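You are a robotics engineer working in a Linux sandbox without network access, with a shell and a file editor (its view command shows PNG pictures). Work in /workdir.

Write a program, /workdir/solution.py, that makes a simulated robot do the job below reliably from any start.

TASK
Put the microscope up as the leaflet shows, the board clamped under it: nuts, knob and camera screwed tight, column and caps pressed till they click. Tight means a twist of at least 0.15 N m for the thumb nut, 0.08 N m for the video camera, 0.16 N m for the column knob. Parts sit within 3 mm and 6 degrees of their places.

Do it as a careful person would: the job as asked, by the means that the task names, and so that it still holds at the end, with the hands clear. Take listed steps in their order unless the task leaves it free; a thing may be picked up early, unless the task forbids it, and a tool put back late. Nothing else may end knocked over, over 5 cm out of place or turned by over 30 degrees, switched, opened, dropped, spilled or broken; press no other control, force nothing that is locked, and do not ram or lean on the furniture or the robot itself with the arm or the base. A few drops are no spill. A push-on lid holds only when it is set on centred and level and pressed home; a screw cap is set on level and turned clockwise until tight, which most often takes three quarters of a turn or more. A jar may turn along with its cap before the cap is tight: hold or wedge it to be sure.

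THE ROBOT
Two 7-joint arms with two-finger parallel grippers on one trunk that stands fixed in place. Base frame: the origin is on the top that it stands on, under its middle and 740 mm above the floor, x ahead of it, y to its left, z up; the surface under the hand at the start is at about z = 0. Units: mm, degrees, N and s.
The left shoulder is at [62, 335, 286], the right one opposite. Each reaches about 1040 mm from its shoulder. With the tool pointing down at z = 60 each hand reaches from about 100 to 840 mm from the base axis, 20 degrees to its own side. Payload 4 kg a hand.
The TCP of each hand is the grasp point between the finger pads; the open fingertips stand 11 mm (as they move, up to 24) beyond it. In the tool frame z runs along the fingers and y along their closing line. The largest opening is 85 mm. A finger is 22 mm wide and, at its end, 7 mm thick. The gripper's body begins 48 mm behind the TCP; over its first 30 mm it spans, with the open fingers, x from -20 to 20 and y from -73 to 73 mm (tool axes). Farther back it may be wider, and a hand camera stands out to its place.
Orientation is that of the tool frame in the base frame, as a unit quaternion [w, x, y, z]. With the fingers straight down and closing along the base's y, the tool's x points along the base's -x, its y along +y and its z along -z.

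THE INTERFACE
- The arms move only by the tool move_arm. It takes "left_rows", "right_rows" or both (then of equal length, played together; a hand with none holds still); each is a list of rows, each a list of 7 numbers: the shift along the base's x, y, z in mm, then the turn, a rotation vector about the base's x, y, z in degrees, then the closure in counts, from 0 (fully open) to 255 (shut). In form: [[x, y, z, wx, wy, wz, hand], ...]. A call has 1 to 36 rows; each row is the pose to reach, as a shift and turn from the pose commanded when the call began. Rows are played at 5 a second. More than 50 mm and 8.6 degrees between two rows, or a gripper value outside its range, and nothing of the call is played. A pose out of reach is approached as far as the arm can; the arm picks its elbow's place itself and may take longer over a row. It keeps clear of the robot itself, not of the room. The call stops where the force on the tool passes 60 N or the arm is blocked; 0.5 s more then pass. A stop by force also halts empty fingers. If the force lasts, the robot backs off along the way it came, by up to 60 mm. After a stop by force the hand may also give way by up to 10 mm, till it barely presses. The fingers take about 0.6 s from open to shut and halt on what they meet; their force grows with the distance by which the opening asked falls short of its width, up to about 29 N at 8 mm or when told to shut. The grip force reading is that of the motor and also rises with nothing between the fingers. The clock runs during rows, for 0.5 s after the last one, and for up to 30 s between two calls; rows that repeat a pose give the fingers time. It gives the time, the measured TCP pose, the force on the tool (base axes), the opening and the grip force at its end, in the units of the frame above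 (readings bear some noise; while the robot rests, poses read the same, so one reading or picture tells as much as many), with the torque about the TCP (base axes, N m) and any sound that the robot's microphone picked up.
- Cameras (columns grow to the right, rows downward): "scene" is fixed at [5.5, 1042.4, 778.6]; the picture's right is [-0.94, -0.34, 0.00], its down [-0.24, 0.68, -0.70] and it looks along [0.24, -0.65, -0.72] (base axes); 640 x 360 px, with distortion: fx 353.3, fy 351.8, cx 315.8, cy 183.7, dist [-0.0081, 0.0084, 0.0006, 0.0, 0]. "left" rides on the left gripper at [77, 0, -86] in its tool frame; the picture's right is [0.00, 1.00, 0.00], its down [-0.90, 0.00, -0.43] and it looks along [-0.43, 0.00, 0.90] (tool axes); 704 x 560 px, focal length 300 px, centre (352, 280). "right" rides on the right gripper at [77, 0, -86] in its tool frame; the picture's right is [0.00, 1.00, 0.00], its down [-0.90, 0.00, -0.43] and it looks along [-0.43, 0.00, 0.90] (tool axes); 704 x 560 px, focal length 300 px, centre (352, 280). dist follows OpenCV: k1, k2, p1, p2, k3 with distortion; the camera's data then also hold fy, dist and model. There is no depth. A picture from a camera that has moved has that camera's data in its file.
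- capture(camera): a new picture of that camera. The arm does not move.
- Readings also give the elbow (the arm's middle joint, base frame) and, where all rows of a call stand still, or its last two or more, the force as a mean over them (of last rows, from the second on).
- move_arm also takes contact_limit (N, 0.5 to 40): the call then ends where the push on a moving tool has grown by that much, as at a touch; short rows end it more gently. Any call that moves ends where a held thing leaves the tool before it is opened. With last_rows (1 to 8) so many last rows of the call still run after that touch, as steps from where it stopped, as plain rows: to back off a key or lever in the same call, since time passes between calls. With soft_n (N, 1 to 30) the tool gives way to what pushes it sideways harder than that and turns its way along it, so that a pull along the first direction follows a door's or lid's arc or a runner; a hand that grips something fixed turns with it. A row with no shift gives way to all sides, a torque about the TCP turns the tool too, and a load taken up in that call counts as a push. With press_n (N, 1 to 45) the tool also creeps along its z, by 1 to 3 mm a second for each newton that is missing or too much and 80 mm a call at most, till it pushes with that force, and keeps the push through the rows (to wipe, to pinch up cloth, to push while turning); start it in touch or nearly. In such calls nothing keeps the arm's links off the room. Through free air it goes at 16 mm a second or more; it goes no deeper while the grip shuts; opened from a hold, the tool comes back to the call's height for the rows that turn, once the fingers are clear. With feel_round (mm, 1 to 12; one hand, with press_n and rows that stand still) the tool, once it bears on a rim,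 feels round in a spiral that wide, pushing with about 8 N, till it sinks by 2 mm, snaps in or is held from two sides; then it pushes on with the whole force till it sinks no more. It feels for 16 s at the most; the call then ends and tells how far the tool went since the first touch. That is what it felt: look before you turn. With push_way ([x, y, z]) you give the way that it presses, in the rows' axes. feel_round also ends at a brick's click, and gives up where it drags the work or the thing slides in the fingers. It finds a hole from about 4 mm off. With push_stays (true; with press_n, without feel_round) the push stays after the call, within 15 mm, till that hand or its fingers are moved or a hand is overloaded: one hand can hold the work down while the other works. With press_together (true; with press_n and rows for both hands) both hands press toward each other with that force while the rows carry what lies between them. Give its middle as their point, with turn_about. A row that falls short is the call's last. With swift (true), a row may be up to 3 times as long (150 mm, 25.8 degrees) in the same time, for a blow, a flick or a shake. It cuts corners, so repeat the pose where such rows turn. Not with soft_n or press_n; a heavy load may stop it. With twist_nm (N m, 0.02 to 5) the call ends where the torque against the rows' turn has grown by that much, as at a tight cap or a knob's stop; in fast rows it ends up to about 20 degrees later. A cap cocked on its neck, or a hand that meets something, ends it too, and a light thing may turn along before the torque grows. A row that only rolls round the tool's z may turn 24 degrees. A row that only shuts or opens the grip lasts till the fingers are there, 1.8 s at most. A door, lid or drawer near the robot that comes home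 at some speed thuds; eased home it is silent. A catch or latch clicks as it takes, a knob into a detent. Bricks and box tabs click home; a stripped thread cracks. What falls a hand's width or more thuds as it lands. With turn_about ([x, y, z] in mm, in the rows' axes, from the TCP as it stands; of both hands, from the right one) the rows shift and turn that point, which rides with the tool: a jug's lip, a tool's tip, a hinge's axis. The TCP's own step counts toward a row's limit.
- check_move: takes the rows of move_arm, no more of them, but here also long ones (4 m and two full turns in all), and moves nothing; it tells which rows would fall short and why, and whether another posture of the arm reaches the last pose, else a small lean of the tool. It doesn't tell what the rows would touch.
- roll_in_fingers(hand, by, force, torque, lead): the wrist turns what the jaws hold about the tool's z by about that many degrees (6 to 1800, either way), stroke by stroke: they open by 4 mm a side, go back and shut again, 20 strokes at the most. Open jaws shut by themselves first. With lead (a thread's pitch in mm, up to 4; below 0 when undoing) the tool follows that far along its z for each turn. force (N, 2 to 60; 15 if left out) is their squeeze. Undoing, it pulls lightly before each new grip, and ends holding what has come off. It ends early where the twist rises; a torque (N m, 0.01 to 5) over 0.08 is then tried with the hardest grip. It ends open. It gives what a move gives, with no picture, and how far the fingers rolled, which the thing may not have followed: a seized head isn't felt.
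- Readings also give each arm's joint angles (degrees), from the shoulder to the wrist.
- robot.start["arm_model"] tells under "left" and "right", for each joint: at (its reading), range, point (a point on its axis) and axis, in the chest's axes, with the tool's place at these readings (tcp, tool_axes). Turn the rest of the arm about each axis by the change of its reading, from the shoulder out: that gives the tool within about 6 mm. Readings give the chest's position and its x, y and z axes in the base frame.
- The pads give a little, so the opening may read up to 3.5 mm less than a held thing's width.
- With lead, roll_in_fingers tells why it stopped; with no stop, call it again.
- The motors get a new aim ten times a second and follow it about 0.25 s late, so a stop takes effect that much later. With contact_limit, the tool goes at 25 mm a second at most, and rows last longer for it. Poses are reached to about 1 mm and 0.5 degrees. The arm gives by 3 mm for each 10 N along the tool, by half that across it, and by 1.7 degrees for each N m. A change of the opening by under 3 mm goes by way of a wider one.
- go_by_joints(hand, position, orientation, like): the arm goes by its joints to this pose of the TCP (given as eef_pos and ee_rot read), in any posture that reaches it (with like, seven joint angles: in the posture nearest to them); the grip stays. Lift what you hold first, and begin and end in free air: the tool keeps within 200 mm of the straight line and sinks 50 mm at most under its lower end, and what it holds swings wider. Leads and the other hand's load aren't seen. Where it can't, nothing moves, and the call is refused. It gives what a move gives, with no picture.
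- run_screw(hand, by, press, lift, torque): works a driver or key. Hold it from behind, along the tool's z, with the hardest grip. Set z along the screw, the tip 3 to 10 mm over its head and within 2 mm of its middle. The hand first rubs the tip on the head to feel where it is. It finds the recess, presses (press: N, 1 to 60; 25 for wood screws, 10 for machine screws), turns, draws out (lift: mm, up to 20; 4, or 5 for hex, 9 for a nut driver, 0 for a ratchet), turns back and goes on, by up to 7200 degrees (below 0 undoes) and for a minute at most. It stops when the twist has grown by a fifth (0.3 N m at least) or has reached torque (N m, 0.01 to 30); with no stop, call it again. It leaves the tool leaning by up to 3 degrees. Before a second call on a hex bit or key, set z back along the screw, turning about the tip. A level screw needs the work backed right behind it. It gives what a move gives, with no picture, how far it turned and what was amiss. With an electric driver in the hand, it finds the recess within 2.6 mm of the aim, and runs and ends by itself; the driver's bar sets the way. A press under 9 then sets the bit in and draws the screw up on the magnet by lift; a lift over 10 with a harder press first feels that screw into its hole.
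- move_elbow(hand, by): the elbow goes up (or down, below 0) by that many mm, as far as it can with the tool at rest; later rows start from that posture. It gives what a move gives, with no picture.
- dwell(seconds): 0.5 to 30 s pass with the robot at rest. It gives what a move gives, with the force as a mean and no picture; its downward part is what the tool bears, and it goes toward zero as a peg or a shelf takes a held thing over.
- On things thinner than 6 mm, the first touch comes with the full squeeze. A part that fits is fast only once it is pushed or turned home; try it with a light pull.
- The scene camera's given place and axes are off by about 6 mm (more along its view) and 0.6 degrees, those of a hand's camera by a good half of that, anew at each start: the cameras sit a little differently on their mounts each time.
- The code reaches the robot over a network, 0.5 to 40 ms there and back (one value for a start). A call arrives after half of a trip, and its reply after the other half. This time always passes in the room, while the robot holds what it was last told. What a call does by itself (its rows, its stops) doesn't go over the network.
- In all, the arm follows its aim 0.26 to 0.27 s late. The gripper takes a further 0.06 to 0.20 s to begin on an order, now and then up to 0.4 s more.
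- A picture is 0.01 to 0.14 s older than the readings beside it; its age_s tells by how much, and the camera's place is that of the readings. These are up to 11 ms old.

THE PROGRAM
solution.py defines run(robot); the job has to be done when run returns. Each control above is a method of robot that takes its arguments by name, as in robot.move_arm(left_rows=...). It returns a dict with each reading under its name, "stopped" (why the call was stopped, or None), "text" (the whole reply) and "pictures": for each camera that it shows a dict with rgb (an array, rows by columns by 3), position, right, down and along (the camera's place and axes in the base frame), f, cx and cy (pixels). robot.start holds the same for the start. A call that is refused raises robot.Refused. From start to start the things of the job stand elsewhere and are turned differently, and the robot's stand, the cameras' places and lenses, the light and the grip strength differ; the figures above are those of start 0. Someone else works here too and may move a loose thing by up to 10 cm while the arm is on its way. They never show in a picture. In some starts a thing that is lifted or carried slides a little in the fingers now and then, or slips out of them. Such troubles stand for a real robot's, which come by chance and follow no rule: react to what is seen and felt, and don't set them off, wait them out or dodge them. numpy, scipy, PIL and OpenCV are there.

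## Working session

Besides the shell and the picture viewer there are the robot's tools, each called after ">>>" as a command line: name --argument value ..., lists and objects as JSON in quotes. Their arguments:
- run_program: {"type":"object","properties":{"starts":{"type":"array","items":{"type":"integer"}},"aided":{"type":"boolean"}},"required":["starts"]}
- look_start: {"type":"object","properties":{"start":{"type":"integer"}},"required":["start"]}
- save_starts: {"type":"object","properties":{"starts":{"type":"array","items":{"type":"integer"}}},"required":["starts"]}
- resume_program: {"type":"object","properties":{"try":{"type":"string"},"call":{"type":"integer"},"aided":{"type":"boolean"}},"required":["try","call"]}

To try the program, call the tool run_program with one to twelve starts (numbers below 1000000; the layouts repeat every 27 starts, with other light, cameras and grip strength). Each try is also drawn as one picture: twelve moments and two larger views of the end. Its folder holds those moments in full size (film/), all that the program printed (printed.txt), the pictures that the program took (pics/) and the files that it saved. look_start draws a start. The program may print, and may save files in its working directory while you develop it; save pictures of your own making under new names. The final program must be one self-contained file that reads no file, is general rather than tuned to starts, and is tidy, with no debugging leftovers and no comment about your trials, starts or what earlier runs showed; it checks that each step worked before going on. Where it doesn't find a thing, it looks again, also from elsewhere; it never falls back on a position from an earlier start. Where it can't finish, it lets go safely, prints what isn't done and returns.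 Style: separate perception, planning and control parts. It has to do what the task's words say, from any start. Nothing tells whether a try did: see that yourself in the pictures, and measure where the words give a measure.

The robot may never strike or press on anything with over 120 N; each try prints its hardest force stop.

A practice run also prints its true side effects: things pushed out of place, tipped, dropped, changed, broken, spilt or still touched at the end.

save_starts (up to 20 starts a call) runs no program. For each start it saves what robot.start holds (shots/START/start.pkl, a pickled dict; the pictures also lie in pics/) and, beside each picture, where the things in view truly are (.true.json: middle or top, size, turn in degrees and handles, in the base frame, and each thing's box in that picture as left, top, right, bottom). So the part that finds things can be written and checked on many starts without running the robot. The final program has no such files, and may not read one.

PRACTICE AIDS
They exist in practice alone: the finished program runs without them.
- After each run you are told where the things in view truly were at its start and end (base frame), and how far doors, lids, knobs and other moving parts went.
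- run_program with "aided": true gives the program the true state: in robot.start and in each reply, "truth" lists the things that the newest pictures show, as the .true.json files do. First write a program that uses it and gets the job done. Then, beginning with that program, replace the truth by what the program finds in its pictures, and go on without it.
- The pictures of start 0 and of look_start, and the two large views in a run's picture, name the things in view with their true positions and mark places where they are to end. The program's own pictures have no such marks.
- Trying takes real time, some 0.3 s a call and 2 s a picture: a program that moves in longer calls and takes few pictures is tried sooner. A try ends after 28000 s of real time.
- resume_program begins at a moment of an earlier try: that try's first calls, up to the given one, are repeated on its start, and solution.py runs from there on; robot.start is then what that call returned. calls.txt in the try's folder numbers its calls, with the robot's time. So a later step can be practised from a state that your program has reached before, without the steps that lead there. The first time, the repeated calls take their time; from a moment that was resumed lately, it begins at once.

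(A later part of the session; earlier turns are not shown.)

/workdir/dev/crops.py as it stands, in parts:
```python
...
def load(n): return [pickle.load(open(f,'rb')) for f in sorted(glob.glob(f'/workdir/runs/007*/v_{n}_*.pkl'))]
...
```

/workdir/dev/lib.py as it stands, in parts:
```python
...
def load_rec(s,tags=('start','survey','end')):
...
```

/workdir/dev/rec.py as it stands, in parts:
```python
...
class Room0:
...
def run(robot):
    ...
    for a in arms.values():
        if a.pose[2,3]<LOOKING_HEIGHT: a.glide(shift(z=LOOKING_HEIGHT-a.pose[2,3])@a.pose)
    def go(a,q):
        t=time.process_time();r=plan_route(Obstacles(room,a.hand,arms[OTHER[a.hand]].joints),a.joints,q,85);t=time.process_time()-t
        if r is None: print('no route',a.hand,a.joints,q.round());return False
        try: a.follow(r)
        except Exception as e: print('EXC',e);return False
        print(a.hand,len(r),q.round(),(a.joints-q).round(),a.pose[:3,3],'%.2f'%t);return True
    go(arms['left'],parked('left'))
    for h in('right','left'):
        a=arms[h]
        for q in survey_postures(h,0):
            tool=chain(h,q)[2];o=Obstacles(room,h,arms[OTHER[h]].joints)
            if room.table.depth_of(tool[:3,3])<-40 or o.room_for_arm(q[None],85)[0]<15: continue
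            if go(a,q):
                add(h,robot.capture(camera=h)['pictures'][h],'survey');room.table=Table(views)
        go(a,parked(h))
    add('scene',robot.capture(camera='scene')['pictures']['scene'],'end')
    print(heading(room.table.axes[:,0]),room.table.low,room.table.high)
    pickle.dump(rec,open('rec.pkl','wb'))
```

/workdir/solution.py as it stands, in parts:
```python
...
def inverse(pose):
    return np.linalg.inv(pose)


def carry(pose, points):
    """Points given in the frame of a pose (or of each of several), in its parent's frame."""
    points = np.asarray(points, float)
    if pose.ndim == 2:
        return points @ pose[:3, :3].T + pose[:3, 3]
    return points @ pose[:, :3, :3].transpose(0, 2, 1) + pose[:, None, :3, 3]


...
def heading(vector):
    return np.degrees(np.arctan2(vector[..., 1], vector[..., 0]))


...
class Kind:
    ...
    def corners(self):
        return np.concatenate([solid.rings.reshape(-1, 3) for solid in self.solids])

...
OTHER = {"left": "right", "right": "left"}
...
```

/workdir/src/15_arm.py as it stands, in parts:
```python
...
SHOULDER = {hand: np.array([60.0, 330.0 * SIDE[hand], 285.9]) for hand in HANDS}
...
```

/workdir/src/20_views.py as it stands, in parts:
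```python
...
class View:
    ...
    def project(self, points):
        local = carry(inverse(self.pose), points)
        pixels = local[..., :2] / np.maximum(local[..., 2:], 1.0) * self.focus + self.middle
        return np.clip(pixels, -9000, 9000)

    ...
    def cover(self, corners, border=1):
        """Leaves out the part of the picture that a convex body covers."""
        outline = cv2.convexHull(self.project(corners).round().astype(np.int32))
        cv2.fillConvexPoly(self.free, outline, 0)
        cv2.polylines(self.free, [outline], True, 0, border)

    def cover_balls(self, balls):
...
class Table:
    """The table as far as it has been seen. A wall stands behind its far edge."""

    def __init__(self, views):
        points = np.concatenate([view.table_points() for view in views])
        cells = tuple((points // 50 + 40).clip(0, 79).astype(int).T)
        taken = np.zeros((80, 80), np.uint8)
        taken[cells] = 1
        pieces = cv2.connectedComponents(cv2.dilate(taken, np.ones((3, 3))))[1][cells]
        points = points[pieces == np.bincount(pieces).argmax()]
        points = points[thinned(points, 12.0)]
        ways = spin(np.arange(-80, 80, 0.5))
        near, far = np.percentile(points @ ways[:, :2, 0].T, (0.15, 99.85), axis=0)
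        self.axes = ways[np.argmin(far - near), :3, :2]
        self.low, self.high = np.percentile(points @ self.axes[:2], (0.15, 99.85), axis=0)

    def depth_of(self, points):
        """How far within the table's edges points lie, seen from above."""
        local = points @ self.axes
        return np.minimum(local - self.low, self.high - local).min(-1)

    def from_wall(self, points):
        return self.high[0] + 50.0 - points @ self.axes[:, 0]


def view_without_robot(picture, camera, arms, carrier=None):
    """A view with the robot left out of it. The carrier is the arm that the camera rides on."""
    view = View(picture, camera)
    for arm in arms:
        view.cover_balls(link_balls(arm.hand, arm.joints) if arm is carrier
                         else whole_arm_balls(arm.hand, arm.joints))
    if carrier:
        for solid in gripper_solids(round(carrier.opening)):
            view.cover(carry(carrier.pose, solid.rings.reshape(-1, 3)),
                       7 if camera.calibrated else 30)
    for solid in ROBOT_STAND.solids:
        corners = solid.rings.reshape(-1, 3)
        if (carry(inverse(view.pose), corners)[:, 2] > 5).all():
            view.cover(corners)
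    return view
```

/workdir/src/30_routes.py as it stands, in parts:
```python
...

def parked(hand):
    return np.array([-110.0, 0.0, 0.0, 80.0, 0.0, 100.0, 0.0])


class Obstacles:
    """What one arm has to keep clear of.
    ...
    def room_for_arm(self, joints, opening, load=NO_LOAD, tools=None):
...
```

View /workdir/view/a.png

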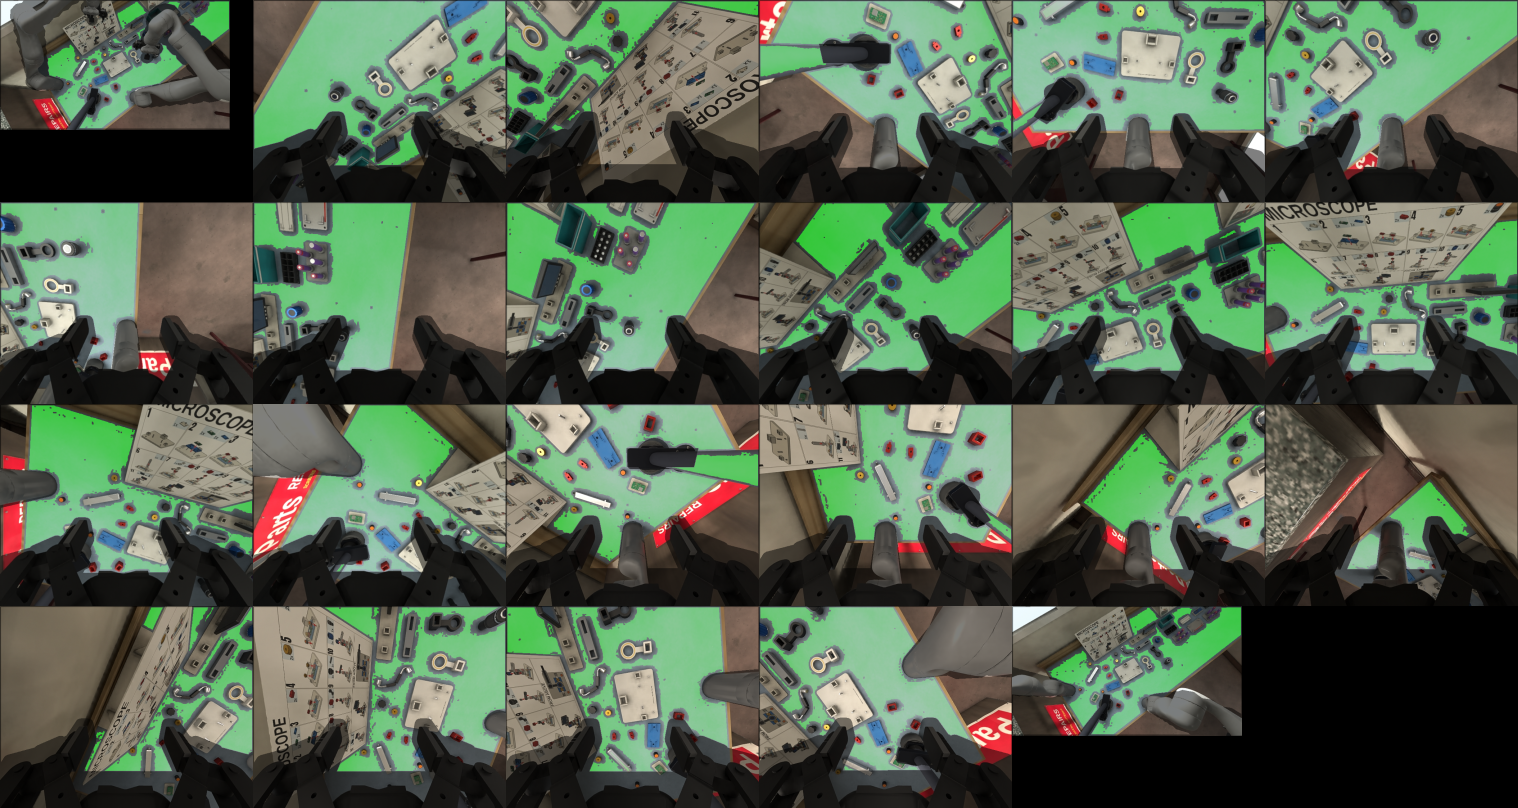

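```bash
cd /workdir && python - <<'EOF'
s=open('src/20_views.py').read()
s=s.replace('''        outline = cv2.convexHull(self.project(corners).round().astype(np.int32))
        cv2.fillConvexPoly(self.free, outline, 0)
        cv2.polylines(self.free, [outline], True, 0, border)
''','''        ahead = corners[carry(inverse(self.pose), corners)[:, 2] > 15]
        if len(ahead):
            outline = cv2.convexHull(self.project(ahead).round().astype(np.int32))
            cv2.fillConvexPoly(self.free, outline, 0)
            cv2.polylines(self.free, [outline], True, 0, border)
''')
s=s.replace('''        corners = solid.rings.reshape(-1, 3)
        if (carry(inverse(view.pose), corners)[:, 2] > 5).all():
            view.cover(corners)
''','''        view.cover(np.linspace(solid.rings[0], solid.rings[-1], 12).reshape(-1, 3), 9)
''')
s=s.replace('"""The table as far as it has been seen. A wall stands behind its far edge."""','"""The table as far as it has been seen. Walls stand behind its far edge and its right end."""')
s=s.replace('''    def from_wall(self, points):
        return self.high[0] + 50.0 - points @ self.axes[:, 0]
''','''    def from_walls(self, points):
        local = points @ self.axes
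        return np.minimum(self.high[0] + 45.0 - local[..., 0], local[..., 1] - self.low[1] + 10.0)
''')
open('src/20_views.py','w').write(s)
s=open('src/30_routes.py').read()
s=s.replace('from_wall(','from_walls(')
s=s.replace('''

def parked(hand):
    return np.array([-110.0, 0.0, 0.0, 80.0, 0.0, 100.0, 0.0])
''','''PARKED = np.array([[swing, 0.0, 0.0, 80.0, 0.0, 100.0, 0.0] for swing in (-110, -135, -160)])
''').replace('parked(hand)','PARKED[0]')
open('src/30_routes.py','w').write(s)
s=open('dev/rec.py').read()
s=s.replace("    go(arms['left'],parked('left'))\n","""    def park(a):
        o=Obstacles(room,a.hand,arms[OTHER[a.hand]].joints)
        any(go(a,q) for q in PARKED[o.room_for_arm(PARKED,85)>20])
    park(arms['left'])
""").replace("go(a,parked(h))","park(a)")
open('dev/rec.py','w').write(s)
EOF
cat src/[0-9]*.py dev/rec.py > solution.py
cat > /tmp/t.py <<'EOF'
exec(open('/workdir/dev/lib.py').read())
for s in (3,4,1,24):
    V,c=load_rec(s)
    for n in (3,5,7,len(V)):
        t=time.time();T=Table(V[:n]);print(s,n,heading(T.axes[:,0]),T.low,T.high,'%.2f'%(time.time()-t))
EOF
python /tmp/t.py; grep -a "go_by_joints" runs/015_start1/calls.txt | sed -n 7,9p | cut -c1-400
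```

```text
3 3 44.0 [ -218.37 -1544.3 ] [533.86 249.81] 0.02
3 5 44.5 [ -221.58 -1544.19] [528.15 253.35] 0.03
3 7 44.5 [ -221.58 -1544.14] [528.12 253.18] 0.03
3 23 45.0 [ -229.82 -1543.31] [554.86 255.87] 0.06
4 3 -0.5 [ -66.7  -440.04] [677.5  918.58] 0.02
4 5 -1.0 [ -76.99 -897.53] [673.97 924.09] 0.03
4 7 -1.0 [ -75.05 -976.95] [673.81 923.22] 0.03
4 34 0.0 [  -77.4  -1059.06] [710.69 914.24] 0.10
1 3 0.0 [ -75.34 -652.05] [ 681.71 1296.31] 0.02
1 5 0.0 [ -75.38 -650.78] [ 679.53 1295.93] 0.03
1 7 0.0 [ -75.38 -655.79] [ 678.8  1295.84] 0.04
1 29 0.0 [ -75.4  -657.86] [ 703.08 1295.61] 0.07
24 3 0.0 [ -77.26 -405.37] [ 693.57 1003.4 ] 0.02
24 5 0.0 [ -77.27 -898.9 ] [ 693.53 1002.76] 0.03
24 7 0.0 [ -77.17 -944.18] [ 693.52 1002.23] 0.04
24 34 0.0 [ -77.1  -954.29] [ 702.3  1001.72] 0.08
14 27.7 s go_by_joints
15 29.4 s go_by_joints
16 33.4 s go_by_joints
```

>>> run_program --starts '[0,1,2,5,6,7,8,9,10,11,12,13]'

```text
start 0: the program ran to its end; ended at 47 s after 30 calls; force stops 0; side effects: none; picture: runs/016_start0/film.png
truly, at the start (base frame, mm): microscope foot middle [308.0, 325.0, 20.0], turned -88.0 degrees; stage plate middle [462.0, 434.0, 6.0], turned -79.0 degrees; logic board middle [310.0, 616.0, 15.0], turned -103.0 degrees; board clamp middle [106.0, 454.0, 5.0], turned 111.0 degrees; column spacer middle [365.0, 513.0, 12.0], turned -51.0 degrees; board clamp middle [243.0, 482.0, 5.0], turned -58.0 degrees; column spacer middle [152.0, 667.0, 12.0], turned 135.0 degrees; ring light middle [285.0, 141.0, 12.0], turned 22.0 degrees; lens arm middle [154.0, -110.0, 15.0], turned -70.0 degrees; zoom lens middle [178.0, 191.0, 38.0], turned -157.0 degrees; screen bracket middle [406.0, 66.0, 10.0], turned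 -96.0 degrees; small screen middle [472.0, -19.0, 55.0], turned -90.0 degrees; side lamp middle [246.0, 0.0, 8.0], turned 6.0 degrees; side lamp middle [548.0, 32.0, 8.0], turned 25.0 degrees; thumb nut middle [236.0, 783.0, 7.0], turned -12.0 degrees; dimmer cap middle [153.0, 279.0, 8.0], turned 154.0 degrees
truly, at the end (base frame, mm): microscope foot middle [308.0, 325.0, 20.0], turned -88.0 degrees; stage plate middle [462.0, 434.0, 6.0], turned -79.0 degrees; logic board middle [310.0, 616.0, 15.0], turned -103.0 degrees; board clamp middle [106.0, 454.0, 5.0], turned 111.0 degrees; column spacer middle [365.0, 513.0, 12.0], turned -51.0 degrees; board clamp middle [243.0, 482.0, 5.0], turned -58.0 degrees; column spacer middle [152.0, 667.0, 12.0], turned 135.0 degrees; ring light middle [285.0, 141.0, 12.0], turned 22.0 degrees; lens arm middle [154.0, -110.0, 15.0], turned -70.0 degrees; zoom lens middle [178.0, 191.0, 38.0], turned -157.0 degrees; screen bracket middle [406.0, 66.0, 10.0], turned -96.0 degrees; small screen middle [472.0, -19.0, 55.0], turned -90.0 degrees; side lamp middle [246.0, 0.0, 8.0], turned 6.0 degrees; side lamp middle [548.0, 32.0, 8.0], turned 25.0 degrees; thumb nut middle [236.0, 783.0, 7.0], turned -12.0 degrees; dimmer cap middle [153.0, 279.0, 8.0], turned 154.0 degrees

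start 1: the program ran to its end; ended at 103 s after 65 calls; force stops 0; side effects: none; picture: runs/016_start1/film.png
truly, at the start (base frame, mm): microscope foot middle [300.0, 671.0, 20.0], turned 180.0 degrees; stage plate middle [250.0, 920.0, 6.0], turned -90.0 degrees; logic board middle [194.0, 1051.0, 15.0], turned -98.0 degrees; board clamp middle [310.0, 1147.0, 5.0], turned 37.0 degrees; column spacer middle [142.0, 690.0, 12.0], turned 73.0 degrees; board clamp middle [87.0, 926.0, 5.0], turned -6.0 degrees; column spacer middle [324.0, 1019.0, 12.0], turned 168.0 degrees; ring light middle [65.0, 549.0, 12.0], turned -44.0 degrees; lens arm middle [612.0, 439.0, 15.0], turned 114.0 degrees; zoom lens middle [250.0, 398.0, 38.0], turned 156.0 degrees; screen bracket middle [371.0, 462.0, 10.0], turned -58.0 degrees; small screen middle [477.0, 390.0, 55.0], turned -90.0 degrees; side lamp middle [335.0, 320.0, 8.0], turned -169.0 degrees; side lamp middle [454.0, 709.0, 8.0], turned 123.0 degrees; thumb nut middle [358.0, 1154.0, 7.0], turned -167.0 degrees; dimmer cap middle [404.0, 778.0, 8.0], turned -46.0 degrees
truly, at the end (base frame, mm): microscope foot middle [300.0, 671.0, 20.0], turned 180.0 degrees; stage plate middle [250.0, 920.0, 6.0], turned -90.0 degrees; logic board middle [194.0, 1051.0, 15.0], turned -98.0 degrees; board clamp middle [310.0, 1147.0, 5.0], turned 37.0 degrees; column spacer middle [142.0, 690.0, 12.0], turned 73.0 degrees; board clamp middle [87.0, 926.0, 5.0], turned -6.0 degrees; column spacer middle [324.0, 1019.0, 12.0], turned 168.0 degrees; ring light middle [65.0, 549.0, 12.0], turned -44.0 degrees; lens arm middle [612.0, 439.0, 15.0], turned 114.0 degrees; zoom lens middle [250.0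, 398.0, 38.0], turned 156.0 degrees; screen bracket middle [371.0, 462.0, 10.0], turned -58.0 degrees; small screen middle [477.0, 390.0, 55.0], turned -90.0 degrees; side lamp middle [335.0, 320.0, 8.0], turned -169.0 degrees; side lamp middle [454.0, 709.0, 8.0], turned 123.0 degrees; thumb nut middle [358.0, 1154.0, 7.0], turned -167.0 degrees; dimmer cap middle [404.0, 778.0, 8.0], turned -46.0 degrees

start 2: the program ran to its end; ended at 99 s after 64 calls; force stops 0; side effects: none; picture: runs/016_start2/film.png
truly, at the start (base frame, mm): microscope foot middle [266.0, -186.0, 20.0], turned -92.0 degrees; stage plate middle [263.0, 34.0, 6.0], turned -92.0 degrees; logic board middle [222.0, 163.0, 15.0], turned -90.0 degrees; board clamp middle [102.0, 7.0, 5.0], turned -34.0 degrees; column spacer middle [477.0, 214.0, 12.0], turned 135.0 degrees; board clamp middle [77.0, 57.0, 5.0], turned -83.0 degrees; column spacer middle [555.0, 102.0, 12.0], turned 132.0 degrees; ring light middle [207.0, -364.0, 12.0], turned 116.0 degrees; lens arm middle [380.0, -425.0, 15.0], turned -150.0 degrees; zoom lens middle [102.0, -494.0, 38.0], turned 23.0 degrees; screen bracket middle [412.0, -137.0, 10.0], turned -96.0 degrees; small screen middle [477.0, -510.0, 55.0], turned -90.0 degrees; side lamp middle [482.0, -90.0, 8.0], turned 63.0 degrees; thumb nut middle [391.0, 142.0, 7.0], turned 76.0 degrees; dimmer cap middle [329.0, 112.0, 8.0], turned -128.0 degrees; thumb nut middle [440.0, 279.0, 7.0], turned -113.0 degrees
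truly, at the end (base frame, mm): microscope foot middle [266.0, -186.0, 20.0], turned -92.0 degrees; stage plate middle [263.0, 34.0, 6.0], turned -92.0 degrees; logic board middle [222.0, 163.0, 15.0], turned -90.0 degrees; board clamp middle [102.0, 7.0, 5.0], turned -34.0 degrees; column spacer middle [477.0, 214.0, 12.0], turned 135.0 degrees; board clamp middle [77.0, 57.0, 5.0], turned -83.0 degrees; column spacer middle [555.0, 102.0, 12.0], turned 132.0 degrees; ring light middle [207.0, -364.0, 12.0], turned 116.0 degrees; lens arm middle [380.0, -425.0, 15.0], turned -150.0 degrees; zoom lens middle [102.0, -494.0, 38.0], turned 23.0 degrees; screen bracket middle [412.0, -137.0, 10.0], turned -96.0 degrees; small screen middle [477.0, -510.0, 55.0], turned -90.0 degrees; side lamp middle [194.0, -512.0, 9.0], turned 60.0 degrees; side lamp middle [482.0, -90.0, 8.0], turned 63.0 degrees; thumb nut middle [391.0, 142.0, 7.0], turned 76.0 degrees; dimmer cap middle [329.0, 112.0, 8.0], turned -128.0 degrees

start 5: the program ran to its end; ended at 111 s after 70 calls; force stops 0; side effects: none; picture: runs/016_start5/film.png
truly, at the start (base frame, mm): microscope foot middle [178.0, 144.0, 20.0], turned 162.0 degrees; stage plate middle [237.0, 324.0, 6.0], turned -3.0 degrees; logic board middle [254.0, 421.0, 15.0], turned -108.0 degrees; board clamp middle [342.0, 399.0, 5.0], turned 93.0 degrees; column spacer middle [393.0, 331.0, 12.0], turned 120.0 degrees; board clamp middle [160.0, 418.0, 5.0], turned 156.0 degrees; column spacer middle [250.0, 564.0, 12.0], turned -90.0 degrees; ring light middle [407.0, 101.0, 12.0], turned -166.0 degrees; lens arm middle [130.0, -58.0, 15.0], turned -115.0 degrees; zoom lens middle [259.0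, -244.0, 38.0], turned 86.0 degrees; screen bracket middle [547.0, -258.0, 10.0], turned -38.0 degrees; small screen middle [427.0, -263.0, 55.0], turned -94.0 degrees; side lamp middle [245.0, -45.0, 8.0], turned 40.0 degrees; side lamp middle [196.0, -162.0, 8.0], turned 114.0 degrees; thumb nut middle [292.0, 498.0, 7.0], turned -151.0 degrees; dimmer cap middle [409.0, 440.0, 8.0], turned -32.0 degrees
truly, at the end (base frame, mm): microscope foot middle [178.0, 144.0, 20.0], turned 162.0 degrees; stage plate middle [237.0, 324.0, 6.0], turned -3.0 degrees; logic board middle [254.0, 421.0, 15.0], turned -108.0 degrees; board clamp middle [160.0, 418.0, 5.0], turned 156.0 degrees; column spacer middle [250.0, 564.0, 12.0], turned -90.0 degrees; ring light middle [407.0, 101.0, 12.0], turned -166.0 degrees; lens arm middle [130.0, -58.0, 15.0], turned -115.0 degrees; zoom lens middle [259.0, -244.0, 38.0], turned 86.0 degrees; screen bracket middle [547.0, -258.0, 10.0], turned -38.0 degrees; small screen middle [427.0, -263.0, 55.0], turned -94.0 degrees; side lamp middle [245.0, -45.0, 8.0], turned 40.0 degrees; side lamp middle [196.0, -162.0, 8.0], turned 114.0 degrees; thumb nut middle [292.0, 498.0, 7.0], turned -151.0 degrees; dimmer cap middle [409.0, 440.0, 8.0], turned -32.0 degrees; dimmer cap middle [392.0, 561.0, 8.0], turned 0.0 degrees; column middle [469.0, 375.0, 8.0], turned 6.0 degrees

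start 6: the program ran to its end; ended at 106 s after 68 calls; force stops 0; side effects: none; picture: runs/016_start6/film.png
truly, at the start (base frame, mm): microscope foot middle [202.0, -75.0, 20.0], turned -129.0 degrees; stage plate middle [208.0, 124.0, 6.0], turned 173.0 degrees; logic board middle [265.0, 214.0, 15.0], turned -96.0 degrees; board clamp middle [456.0, -91.0, 5.0], turned 61.0 degrees; column spacer middle [80.0, 194.0, 12.0], turned 65.0 degrees; board clamp middle [454.0, -24.0, 5.0], turned 43.0 degrees; column spacer middle [244.0, 369.0, 12.0], turned -84.0 degrees; ring light middle [253.0, -252.0, 12.0], turned -98.0 degrees; lens arm middle [286.0, -350.0, 15.0], turned -90.0 degrees; zoom lens middle [361.0, -517.0, 38.0], turned -176.0 degrees; screen bracket middle [384.0, -329.0, 10.0], turned -89.0 degrees; small screen middle [463.0, -418.0, 55.0], turned -90.0 degrees; side lamp middle [361.0, -456.0, 8.0], turned -66.0 degrees; side lamp middle [275.0, -434.0, 8.0], turned 17.0 degrees; thumb nut middle [519.0, 332.0, 7.0], turned -68.0 degrees; dimmer cap middle [357.0, -73.0, 8.0], turned -70.0 degrees
truly, at the end (base frame, mm): microscope foot middle [202.0, -75.0, 20.0], turned -129.0 degrees; stage plate middle [208.0, 124.0, 6.0], turned 173.0 degrees; logic board middle [265.0, 214.0, 15.0], turned -96.0 degrees; board clamp middle [456.0, -91.0, 5.0], turned 61.0 degrees; column spacer middle [80.0, 194.0, 12.0], turned 65.0 degrees; board clamp middle [454.0, -24.0, 5.0], turned 43.0 degrees; column spacer middle [244.0, 369.0, 12.0], turned -84.0 degrees; ring light middle [253.0, -252.0, 12.0], turned -98.0 degrees; lens arm middle [286.0, -350.0, 15.0], turned -90.0 degrees; zoom lens middle [361.0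, -517.0, 38.0], turned -176.0 degrees; screen bracket middle [384.0, -329.0, 10.0], turned -89.0 degrees; small screen middle [463.0, -418.0, 55.0], turned -90.0 degrees; side lamp middle [361.0, -456.0, 8.0], turned -66.0 degrees; side lamp middle [275.0, -434.0, 8.0], turned 17.0 degrees; thumb nut middle [519.0, 332.0, 7.0], turned -68.0 degrees; dimmer cap middle [357.0, -73.0, 8.0], turned -70.0 degrees

start 7: the program ran to its end; ended at 114 s after 70 calls; force stops 0; side effects: none; picture: runs/016_start7/film.png
truly, at the start (base frame, mm): microscope foot middle [217.0, 94.0, 20.0], turned 90.0 degrees; stage plate middle [220.0, 302.0, 6.0], turned 11.0 degrees; logic board middle [265.0, 413.0, 15.0], turned -60.0 degrees; board clamp middle [357.0, 351.0, 5.0], turned 46.0 degrees; column spacer middle [319.0, 299.0, 12.0], turned 175.0 degrees; column spacer middle [131.0, 452.0, 12.0], turned -117.0 degrees; ring light middle [250.0, -111.0, 12.0], turned -84.0 degrees; lens arm middle [111.0, -80.0, 15.0], turned -94.0 degrees; zoom lens middle [358.0, -274.0, 38.0], turned -115.0 degrees; screen bracket middle [372.0, -64.0, 10.0], turned -87.0 degrees; small screen middle [458.0, -220.0, 55.0], turned -95.0 degrees; side lamp middle [403.0, 183.0, 9.0], turned -125.0 degrees; side lamp middle [512.0, -159.0, 8.0], turned -179.0 degrees; thumb nut middle [337.0, 67.0, 7.0], turned 46.0 degrees; dimmer cap middle [426.0, 544.0, 8.0], turned -76.0 degrees; thumb nut middle [462.0, 264.0, 7.0], turned 73.0 degrees
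truly, at the end (base frame, mm): microscope foot middle [217.0, 94.0, 20.0], turned 90.0 degrees; stage plate middle [220.0, 302.0, 6.0], turned 11.0 degrees; logic board middle [265.0, 413.0, 15.0], turned -60.0 degrees; board clamp middle [357.0, 351.0, 5.0], turned 46.0 degrees; column spacer middle [319.0, 299.0, 12.0], turned 175.0 degrees; ring light middle [250.0, -111.0, 12.0], turned -84.0 degrees; lens arm middle [111.0, -80.0, 15.0], turned -94.0 degrees; zoom lens middle [358.0, -274.0, 38.0], turned -115.0 degrees; screen bracket middle [372.0, -64.0, 10.0], turned -87.0 degrees; small screen middle [458.0, -220.0, 55.0], turned -95.0 degrees; side lamp middle [403.0, 183.0, 9.0], turned -125.0 degrees; side lamp middle [512.0, -159.0, 8.0], turned -179.0 degrees; thumb nut middle [337.0, 67.0, 7.0], turned 46.0 degrees; dimmer cap middle [426.0, 544.0, 8.0], turned -76.0 degrees; thumb nut middle [462.0, 264.0, 7.0], turned 73.0 degrees; dimmer cap middle [386.0, 36.0, 8.0], turned 143.0 degrees

start 8: the program ran to its end; ended at 116 s after 71 calls; force stops 0; side effects: none; picture: runs/016_start8/film.png
truly, at the start (base frame, mm): microscope foot middle [221.0, -46.0, 20.0], turned 73.0 degrees; stage plate middle [255.0, 199.0, 6.0], turned 8.0 degrees; logic board middle [236.0, 341.0, 15.0], turned -59.0 degrees; board clamp middle [60.0, 251.0, 5.0], turned 104.0 degrees; column spacer middle [533.0, 332.0, 12.0], turned 133.0 degrees; board clamp middle [468.0, 366.0, 5.0], turned 44.0 degrees; column spacer middle [428.0, 12.0, 12.0], turned 178.0 degrees; ring light middle [283.0, -215.0, 12.0], turned -90.0 degrees; lens arm middle [287.0, -290.0, 15.0], turned -97.0 degrees; screen bracket middle [635.0, -346.0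, 10.0], turned -90.0 degrees; small screen middle [475.0, -276.0, 55.0], turned -89.0 degrees; side lamp middle [175.0, -305.0, 9.0], turned 122.0 degrees; side lamp middle [382.0, -178.0, 8.0], turned 174.0 degrees; thumb nut middle [367.0, 3.0, 7.0], turned -176.0 degrees; thumb nut middle [336.0, 416.0, 7.0], turned -29.0 degrees; dimmer cap middle [382.0, 328.0, 8.0], turned 31.0 degrees
truly, at the end (base frame, mm): microscope foot middle [221.0, -46.0, 20.0], turned 73.0 degrees; stage plate middle [255.0, 199.0, 6.0], turned 8.0 degrees; logic board middle [236.0, 341.0, 15.0], turned -59.0 degrees; board clamp middle [60.0, 251.0, 5.0], turned 104.0 degrees; column spacer middle [533.0, 332.0, 12.0], turned 133.0 degrees; board clamp middle [468.0, 366.0, 5.0], turned 44.0 degrees; column spacer middle [428.0, 12.0, 12.0], turned 178.0 degrees; ring light middle [283.0, -215.0, 12.0], turned -90.0 degrees; lens arm middle [287.0, -290.0, 15.0], turned -97.0 degrees; zoom lens middle [237.0, -433.0, 38.0], turned 93.0 degrees; screen bracket middle [635.0, -346.0, 10.0], turned -90.0 degrees; small screen middle [475.0, -276.0, 55.0], turned -89.0 degrees; side lamp middle [175.0, -305.0, 9.0], turned 122.0 degrees; side lamp middle [382.0, -178.0, 8.0], turned 174.0 degrees; thumb nut middle [367.0, 3.0, 7.0], turned -176.0 degrees; dimmer cap middle [82.0, 9.0, 8.0], turned -106.0 degrees

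start 9: the program ran to its end; ended at 98 s after 55 calls; force stops 0; side effects: none; picture: runs/016_start9/film.png
truly, at the start (base frame, mm): microscope foot middle [329.0, -138.0, 20.0], turned -45.0 degrees; stage plate middle [105.0, -125.0, 6.0], turned 65.0 degrees; logic board middle [95.0, 69.0, 15.0], turned -52.0 degrees; board clamp middle [16.0, 221.0, 5.0], turned -180.0 degrees; column spacer middle [178.0, -18.0, 12.0], turned -44.0 degrees; board clamp middle [215.0, -188.0, 5.0], turned -69.0 degrees; column spacer middle [313.0, 37.0, 12.0], turned 102.0 degrees; ring light middle [429.0, -274.0, 12.0], turned -73.0 degrees; lens arm middle [437.0, -575.0, 15.0], turned -30.0 degrees; zoom lens middle [348.0, -441.0, 38.0], turned -121.0 degrees; screen bracket middle [536.0, -218.0, 10.0], turned -62.0 degrees; small screen middle [698.0, -236.0, 55.0], turned -45.0 degrees; side lamp middle [461.0, -51.0, 9.0], turned -112.0 degrees; side lamp middle [603.0, -357.0, 8.0], turned 102.0 degrees; thumb nut middle [210.0, 176.0, 7.0], turned -41.0 degrees; dimmer cap middle [58.0, 190.0, 8.0], turned -123.0 degrees
truly, at the end (base frame, mm): microscope foot middle [329.0, -138.0, 20.0], turned -45.0 degrees; stage plate middle [105.0, -125.0, 6.0], turned 65.0 degrees; logic board middle [95.0, 69.0, 15.0], turned -52.0 degrees; board clamp middle [16.0, 221.0, 5.0], turned -180.0 degrees; column spacer middle [178.0, -18.0, 12.0], turned -44.0 degrees; board clamp middle [215.0, -188.0, 5.0], turned -69.0 degrees; column spacer middle [313.0, 37.0, 12.0], turned 102.0 degrees; ring light middle [429.0, -274.0, 12.0], turned -73.0 degrees; lens arm middle [437.0, -575.0, 15.0], turned -30.0 degrees; zoom lens middle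 [348.0, -441.0, 38.0], turned -121.0 degrees; screen bracket middle [536.0, -218.0, 10.0], turned -62.0 degrees; small screen middle [698.0, -236.0, 55.0], turned -45.0 degrees; side lamp middle [461.0, -51.0, 9.0], turned -112.0 degrees; side lamp middle [603.0, -357.0, 8.0], turned 102.0 degrees; thumb nut middle [210.0, 176.0, 7.0], turned -41.0 degrees; dimmer cap middle [58.0, 190.0, 8.0], turned -123.0 degrees

start 10: the program ran to its end; ended at 114 s after 69 calls; force stops 0; side effects: none; picture: runs/016_start10/film.png
truly, at the start (base frame, mm): microscope foot middle [286.0, -91.0, 20.0], turned -100.0 degrees; stage plate middle [266.0, 408.0, 6.0], turned 58.0 degrees; logic board middle [272.0, 238.0, 15.0], turned -75.0 degrees; board clamp middle [132.0, 32.0, 5.0], turned 104.0 degrees; column spacer middle [472.0, 182.0, 12.0], turned -82.0 degrees; board clamp middle [456.0, -23.0, 5.0], turned 27.0 degrees; column spacer middle [397.0, 394.0, 12.0], turned -31.0 degrees; ring light middle [251.0, -269.0, 12.0], turned -98.0 degrees; lens arm middle [299.0, -392.0, 15.0], turned -162.0 degrees; zoom lens middle [170.0, -372.0, 38.0], turned 44.0 degrees; screen bracket middle [126.0, -93.0, 10.0], turned 80.0 degrees; small screen middle [477.0, -410.0, 55.0], turned -90.0 degrees; side lamp middle [444.0, -95.0, 8.0], turned 68.0 degrees; side lamp middle [411.0, -354.0, 8.0], turned -142.0 degrees; thumb nut middle [121.0, 179.0, 7.0], turned 1.0 degrees; dimmer cap middle [280.0, 96.0, 8.0], turned -21.0 degrees
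truly, at the end (base frame, mm): microscope foot middle [286.0, -91.0, 20.0], turned -100.0 degrees; stage plate middle [266.0, 408.0, 6.0], turned 58.0 degrees; logic board middle [272.0, 238.0, 15.0], turned -75.0 degrees; board clamp middle [132.0, 32.0, 5.0], turned 104.0 degrees; column spacer middle [472.0, 182.0, 12.0], turned -82.0 degrees; board clamp middle [456.0, -23.0, 5.0], turned 27.0 degrees; column spacer middle [397.0, 394.0, 12.0], turned -31.0 degrees; ring light middle [251.0, -269.0, 12.0], turned -98.0 degrees; lens arm middle [299.0, -392.0, 15.0], turned -162.0 degrees; zoom lens middle [170.0, -372.0, 38.0], turned 44.0 degrees; screen bracket middle [126.0, -93.0, 10.0], turned 80.0 degrees; small screen middle [477.0, -410.0, 55.0], turned -90.0 degrees; side lamp middle [444.0, -95.0, 8.0], turned 68.0 degrees; side lamp middle [411.0, -354.0, 8.0], turned -142.0 degrees; thumb nut middle [121.0, 179.0, 7.0], turned 1.0 degrees; dimmer cap middle [280.0, 96.0, 8.0], turned -21.0 degrees

start 11: the program ran to its end; ended at 110 s after 68 calls; force stops 0; side effects: none; picture: runs/016_start11/film.png
truly, at the start (base frame, mm): microscope foot middle [285.0, -80.0, 20.0], turned -90.0 degrees; stage plate middle [360.0, 405.0, 6.0], turned -89.0 degrees; logic board middle [348.0, 295.0, 15.0], turned -92.0 degrees; board clamp middle [475.0, -133.0, 5.0], turned 89.0 degrees; column spacer middle [535.0, 230.0, 12.0], turned -44.0 degrees; board clamp middle [398.0, 2.0, 5.0], turned -167.0 degrees; column spacer middle [453.0, -15.0, 12.0], turned 74.0 degrees; ring light middle [54.0, -151.0, 12.0], turned -140.0 degrees; lens arm middle [205.0, -395.0, 15.0], turned 98.0 degrees; zoom lens middle [249.0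, -492.0, 38.0], turned 171.0 degrees; screen bracket middle [390.0, -334.0, 10.0], turned -88.0 degrees; small screen middle [474.0, -408.0, 55.0], turned -89.0 degrees; side lamp middle [402.0, -140.0, 8.0], turned 69.0 degrees; side lamp middle [190.0, -228.0, 8.0], turned 87.0 degrees; thumb nut middle [319.0, 223.0, 7.0], turned 79.0 degrees; dimmer cap middle [157.0, -175.0, 8.0], turned 133.0 degrees
truly, at the end (base frame, mm): microscope foot middle [285.0, -80.0, 20.0], turned -90.0 degrees; stage plate middle [360.0, 405.0, 6.0], turned -89.0 degrees; logic board middle [348.0, 295.0, 15.0], turned -92.0 degrees; board clamp middle [475.0, -133.0, 5.0], turned 89.0 degrees; column spacer middle [535.0, 230.0, 12.0], turned -44.0 degrees; board clamp middle [398.0, 2.0, 5.0], turned -167.0 degrees; column spacer middle [453.0, -15.0, 12.0], turned 74.0 degrees; ring light middle [54.0, -151.0, 12.0], turned -140.0 degrees; lens arm middle [205.0, -395.0, 15.0], turned 98.0 degrees; zoom lens middle [249.0, -492.0, 38.0], turned 171.0 degrees; screen bracket middle [390.0, -334.0, 10.0], turned -88.0 degrees; small screen middle [474.0, -408.0, 55.0], turned -89.0 degrees; side lamp middle [402.0, -140.0, 8.0], turned 69.0 degrees; side lamp middle [190.0, -228.0, 8.0], turned 87.0 degrees; thumb nut middle [319.0, 223.0, 7.0], turned 79.0 degrees; dimmer cap middle [157.0, -175.0, 8.0], turned 133.0 degrees

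start 12: the program ran to its end; ended at 110 s after 70 calls; force stops 0; side effects: none; picture: runs/016_start12/film.png
truly, at the start (base frame, mm): microscope foot middle [330.0, 159.0, 20.0], turned 3.0 degrees; stage plate middle [369.0, 327.0, 6.0], turned -144.0 degrees; logic board middle [252.0, 455.0, 15.0], turned -84.0 degrees; board clamp middle [344.0, 550.0, 5.0], turned -7.0 degrees; column spacer middle [477.0, 115.0, 12.0], turned 73.0 degrees; board clamp middle [176.0, 336.0, 5.0], turned -52.0 degrees; column spacer middle [108.0, 187.0, 12.0], turned 149.0 degrees; ring light middle [259.0, -27.0, 12.0], turned 169.0 degrees; lens arm middle [271.0, -189.0, 15.0], turned -81.0 degrees; zoom lens middle [148.0, -250.0, 38.0], turned 137.0 degrees; screen bracket middle [365.0, -112.0, 10.0], turned 92.0 degrees; small screen middle [467.0, -215.0, 55.0], turned -90.0 degrees; side lamp middle [156.0, -127.0, 9.0], turned 168.0 degrees; side lamp middle [252.0, -302.0, 8.0], turned 14.0 degrees; thumb nut middle [132.0, 486.0, 7.0], turned 159.0 degrees; dimmer cap middle [329.0, 439.0, 8.0], turned 17.0 degrees
truly, at the end (base frame, mm): microscope foot middle [330.0, 159.0, 20.0], turned 3.0 degrees; stage plate middle [369.0, 327.0, 6.0], turned -144.0 degrees; logic board middle [252.0, 455.0, 15.0], turned -84.0 degrees; board clamp middle [344.0, 550.0, 5.0], turned -7.0 degrees; column spacer middle [477.0, 115.0, 12.0], turned 73.0 degrees; board clamp middle [176.0, 336.0, 5.0], turned -52.0 degrees; column spacer middle [108.0, 187.0, 12.0], turned 149.0 degrees; ring light middle [259.0, -27.0, 12.0], turned 169.0 degrees; lens arm middle [271.0, -189.0, 15.0], turned -81.0 degrees; zoom lens middle [148.0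, -250.0, 38.0], turned 137.0 degrees; screen bracket middle [365.0, -112.0, 10.0], turned 92.0 degrees; small screen middle [467.0, -215.0, 55.0], turned -90.0 degrees; side lamp middle [156.0, -127.0, 9.0], turned 168.0 degrees; side lamp middle [252.0, -302.0, 8.0], turned 14.0 degrees; thumb nut middle [132.0, 486.0, 7.0], turned 159.0 degrees; dimmer cap middle [329.0, 439.0, 8.0], turned 17.0 degrees

start 13: the program ran to its end; ended at 124 s after 72 calls; force stops 0; side effects: none; picture: runs/016_start13/film.png
truly, at the start (base frame, mm): microscope foot middle [178.0, 11.0, 20.0], turned 1.0 degrees; stage plate middle [321.0, 269.0, 6.0], turned 170.0 degrees; logic board middle [217.0, 241.0, 15.0], turned -91.0 degrees; board clamp middle [362.0, 182.0, 5.0], turned 54.0 degrees; column spacer middle [97.0, 184.0, 12.0], turned 68.0 degrees; board clamp middle [228.0, 160.0, 5.0], turned -88.0 degrees; column spacer middle [130.0, 435.0, 12.0], turned -105.0 degrees; ring light middle [152.0, -291.0, 12.0], turned 5.0 degrees; lens arm middle [222.0, -157.0, 15.0], turned -82.0 degrees; zoom lens middle [285.0, -336.0, 38.0], turned 62.0 degrees; screen bracket middle [324.0, -159.0, 10.0], turned 95.0 degrees; small screen middle [427.0, -360.0, 55.0], turned -90.0 degrees; side lamp middle [494.0, -410.0, 8.0], turned 172.0 degrees; side lamp middle [412.0, -207.0, 11.0], turned -93.0 degrees; thumb nut middle [372.0, 33.0, 7.0], turned -157.0 degrees; dimmer cap middle [478.0, 266.0, 8.0], turned 87.0 degrees
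truly, at the end (base frame, mm): microscope foot middle [178.0, 11.0, 20.0], turned 1.0 degrees; stage plate middle [321.0, 269.0, 6.0], turned 170.0 degrees; logic board middle [217.0, 241.0, 15.0], turned -91.0 degrees; board clamp middle [362.0, 182.0, 5.0], turned 54.0 degrees; column spacer middle [97.0, 184.0, 12.0], turned 68.0 degrees; board clamp middle [228.0, 160.0, 5.0], turned -88.0 degrees; column spacer middle [130.0, 435.0, 12.0], turned -105.0 degrees; ring light middle [152.0, -291.0, 12.0], turned 5.0 degrees; lens arm middle [222.0, -157.0, 15.0], turned -82.0 degrees; zoom lens middle [285.0, -336.0, 38.0], turned 62.0 degrees; screen bracket middle [324.0, -159.0, 10.0], turned 95.0 degrees; small screen middle [427.0, -360.0, 55.0], turned -90.0 degrees; side lamp middle [494.0, -410.0, 8.0], turned 172.0 degrees; side lamp middle [412.0, -207.0, 11.0], turned -93.0 degrees; thumb nut middle [372.0, 33.0, 7.0], turned -157.0 degrees; dimmer cap middle [478.0, 266.0, 8.0], turned 87.0 degrees
```

```bash
cd /workdir && head -5 runs/016_start0/log.txt | cut -c1-150; grep -c "EXC\|no route" runs/016_*/log.txt | tr '\n' ' '; tail -qn1 runs/016_*/log.txt | cut -c1-70
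python - <<'EOF'
s=open('src/20_views.py').read()
s=s.replace('''        local = points @ self.axes
        return np.minimum(self.high[0] + 45.0 - local[..., 0], local[..., 1] - self.low[1] + 10.0)
''','''        """The room that is sure to be left to the walls; none stands close by an arm's base."""
        local = points @ self.axes
        side_wall = min(self.low[1] - 10.0, SHOULDER["right"] @ self.axes[:, 1] - 300.0)
        return np.minimum(self.high[0] + 45.0 - local[..., 0], local[..., 1] - side_wall)
''')
open('src/20_views.py','w').write(s)
EOF
python - <<'EOF'
import json
for t in json.load(open('/workdir/shots/7/pics/000_scene.true.json'))[:20]:
    print({k:v for k,v in t.items() if k!='box'})
EOF
```

```text
left 2 [-110.    0.    0.   80.    0.  100.    0.] [22. -0. 22.  0.  0.  0. -0.] [-45.3 621.7 451.3] 0.01
right 1 [20. 22.  0. 73. -0. 73.  0.] [ 0.  0.  0. -0.  0.  0. -0.] [ 562.  -146.   345.2] 0.01
right 1 [40. 22.  0. 73. -0. 73.  0.] [ 0.  0.  0. -0.  0.  0. -0.] [468.4  15.8 344.8] 0.01
right 1 [60. 22.  0. 73.  0. 73.  0.] [-1.  0. -2. -0.  1.  0. -1.] [325.8 134.4 344.8] 0.01
right 1 [80. 22.  0. 73.  0. 73.  0.] [-1.  0. -2. -0.  1.  0. -1.] [151.4 196.9 344.6] 0.01
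runs/016_start0/log.txt:0 runs/016_start1/log.txt:0 runs/016_start10/log.txt:0 runs/016_start11/log.txt:0 runs/016_start12/log.txt:0 runs/016_start13/log.txt:0 runs/016_start2/log.txt:0 runs/016_start5/log.txt:0 runs/016_start6/log.txt:0 runs/016_start7/log.txt:0 runs/016_start8/log.txt:0 runs/016_start9/log.txt:0 0.0 [ -77.26096738 -402.88333833] [703.22246271 906.56692698]
0.5 [ -74.67751662 -660.11794656] [ 703.71944102 1291.49734797]
0.0 [  -75.49541105 -1248.34177943] [702.88798737 506.77126722]
0.0 [  -81.11629011 -1381.8088646 ] [702.58325384 511.39411924]
0.0 [  -77.17951437 -1240.54508547] [704.83729495 712.96654935]
0.0 [ -133.35191614 -1246.41037457] [654.41410336 559.10563278]
0.0 [  -76.64677684 -1247.59006957] [702.89976667 411.35901181]
0.0 [  -76.12330102 -1244.71200577] [710.69562943 711.09034685]
-0.5 [  -74.50834429 -1246.45776243] [703.38389476 510.28304968]
-5.5 [ -144.7094258  -1214.72361994] [766.74734517 762.99186599]
0.0 [  -77.58808445 -1247.01055231] [710.06586605 562.55584594]
44.5 [ -228.17046726 -1382.74099912] [564.00106809 264.09712707]Traceback (most recent call last):
  File "<stdin>", line 2, in <module>
KeyError: slice(None, 20, None)
```

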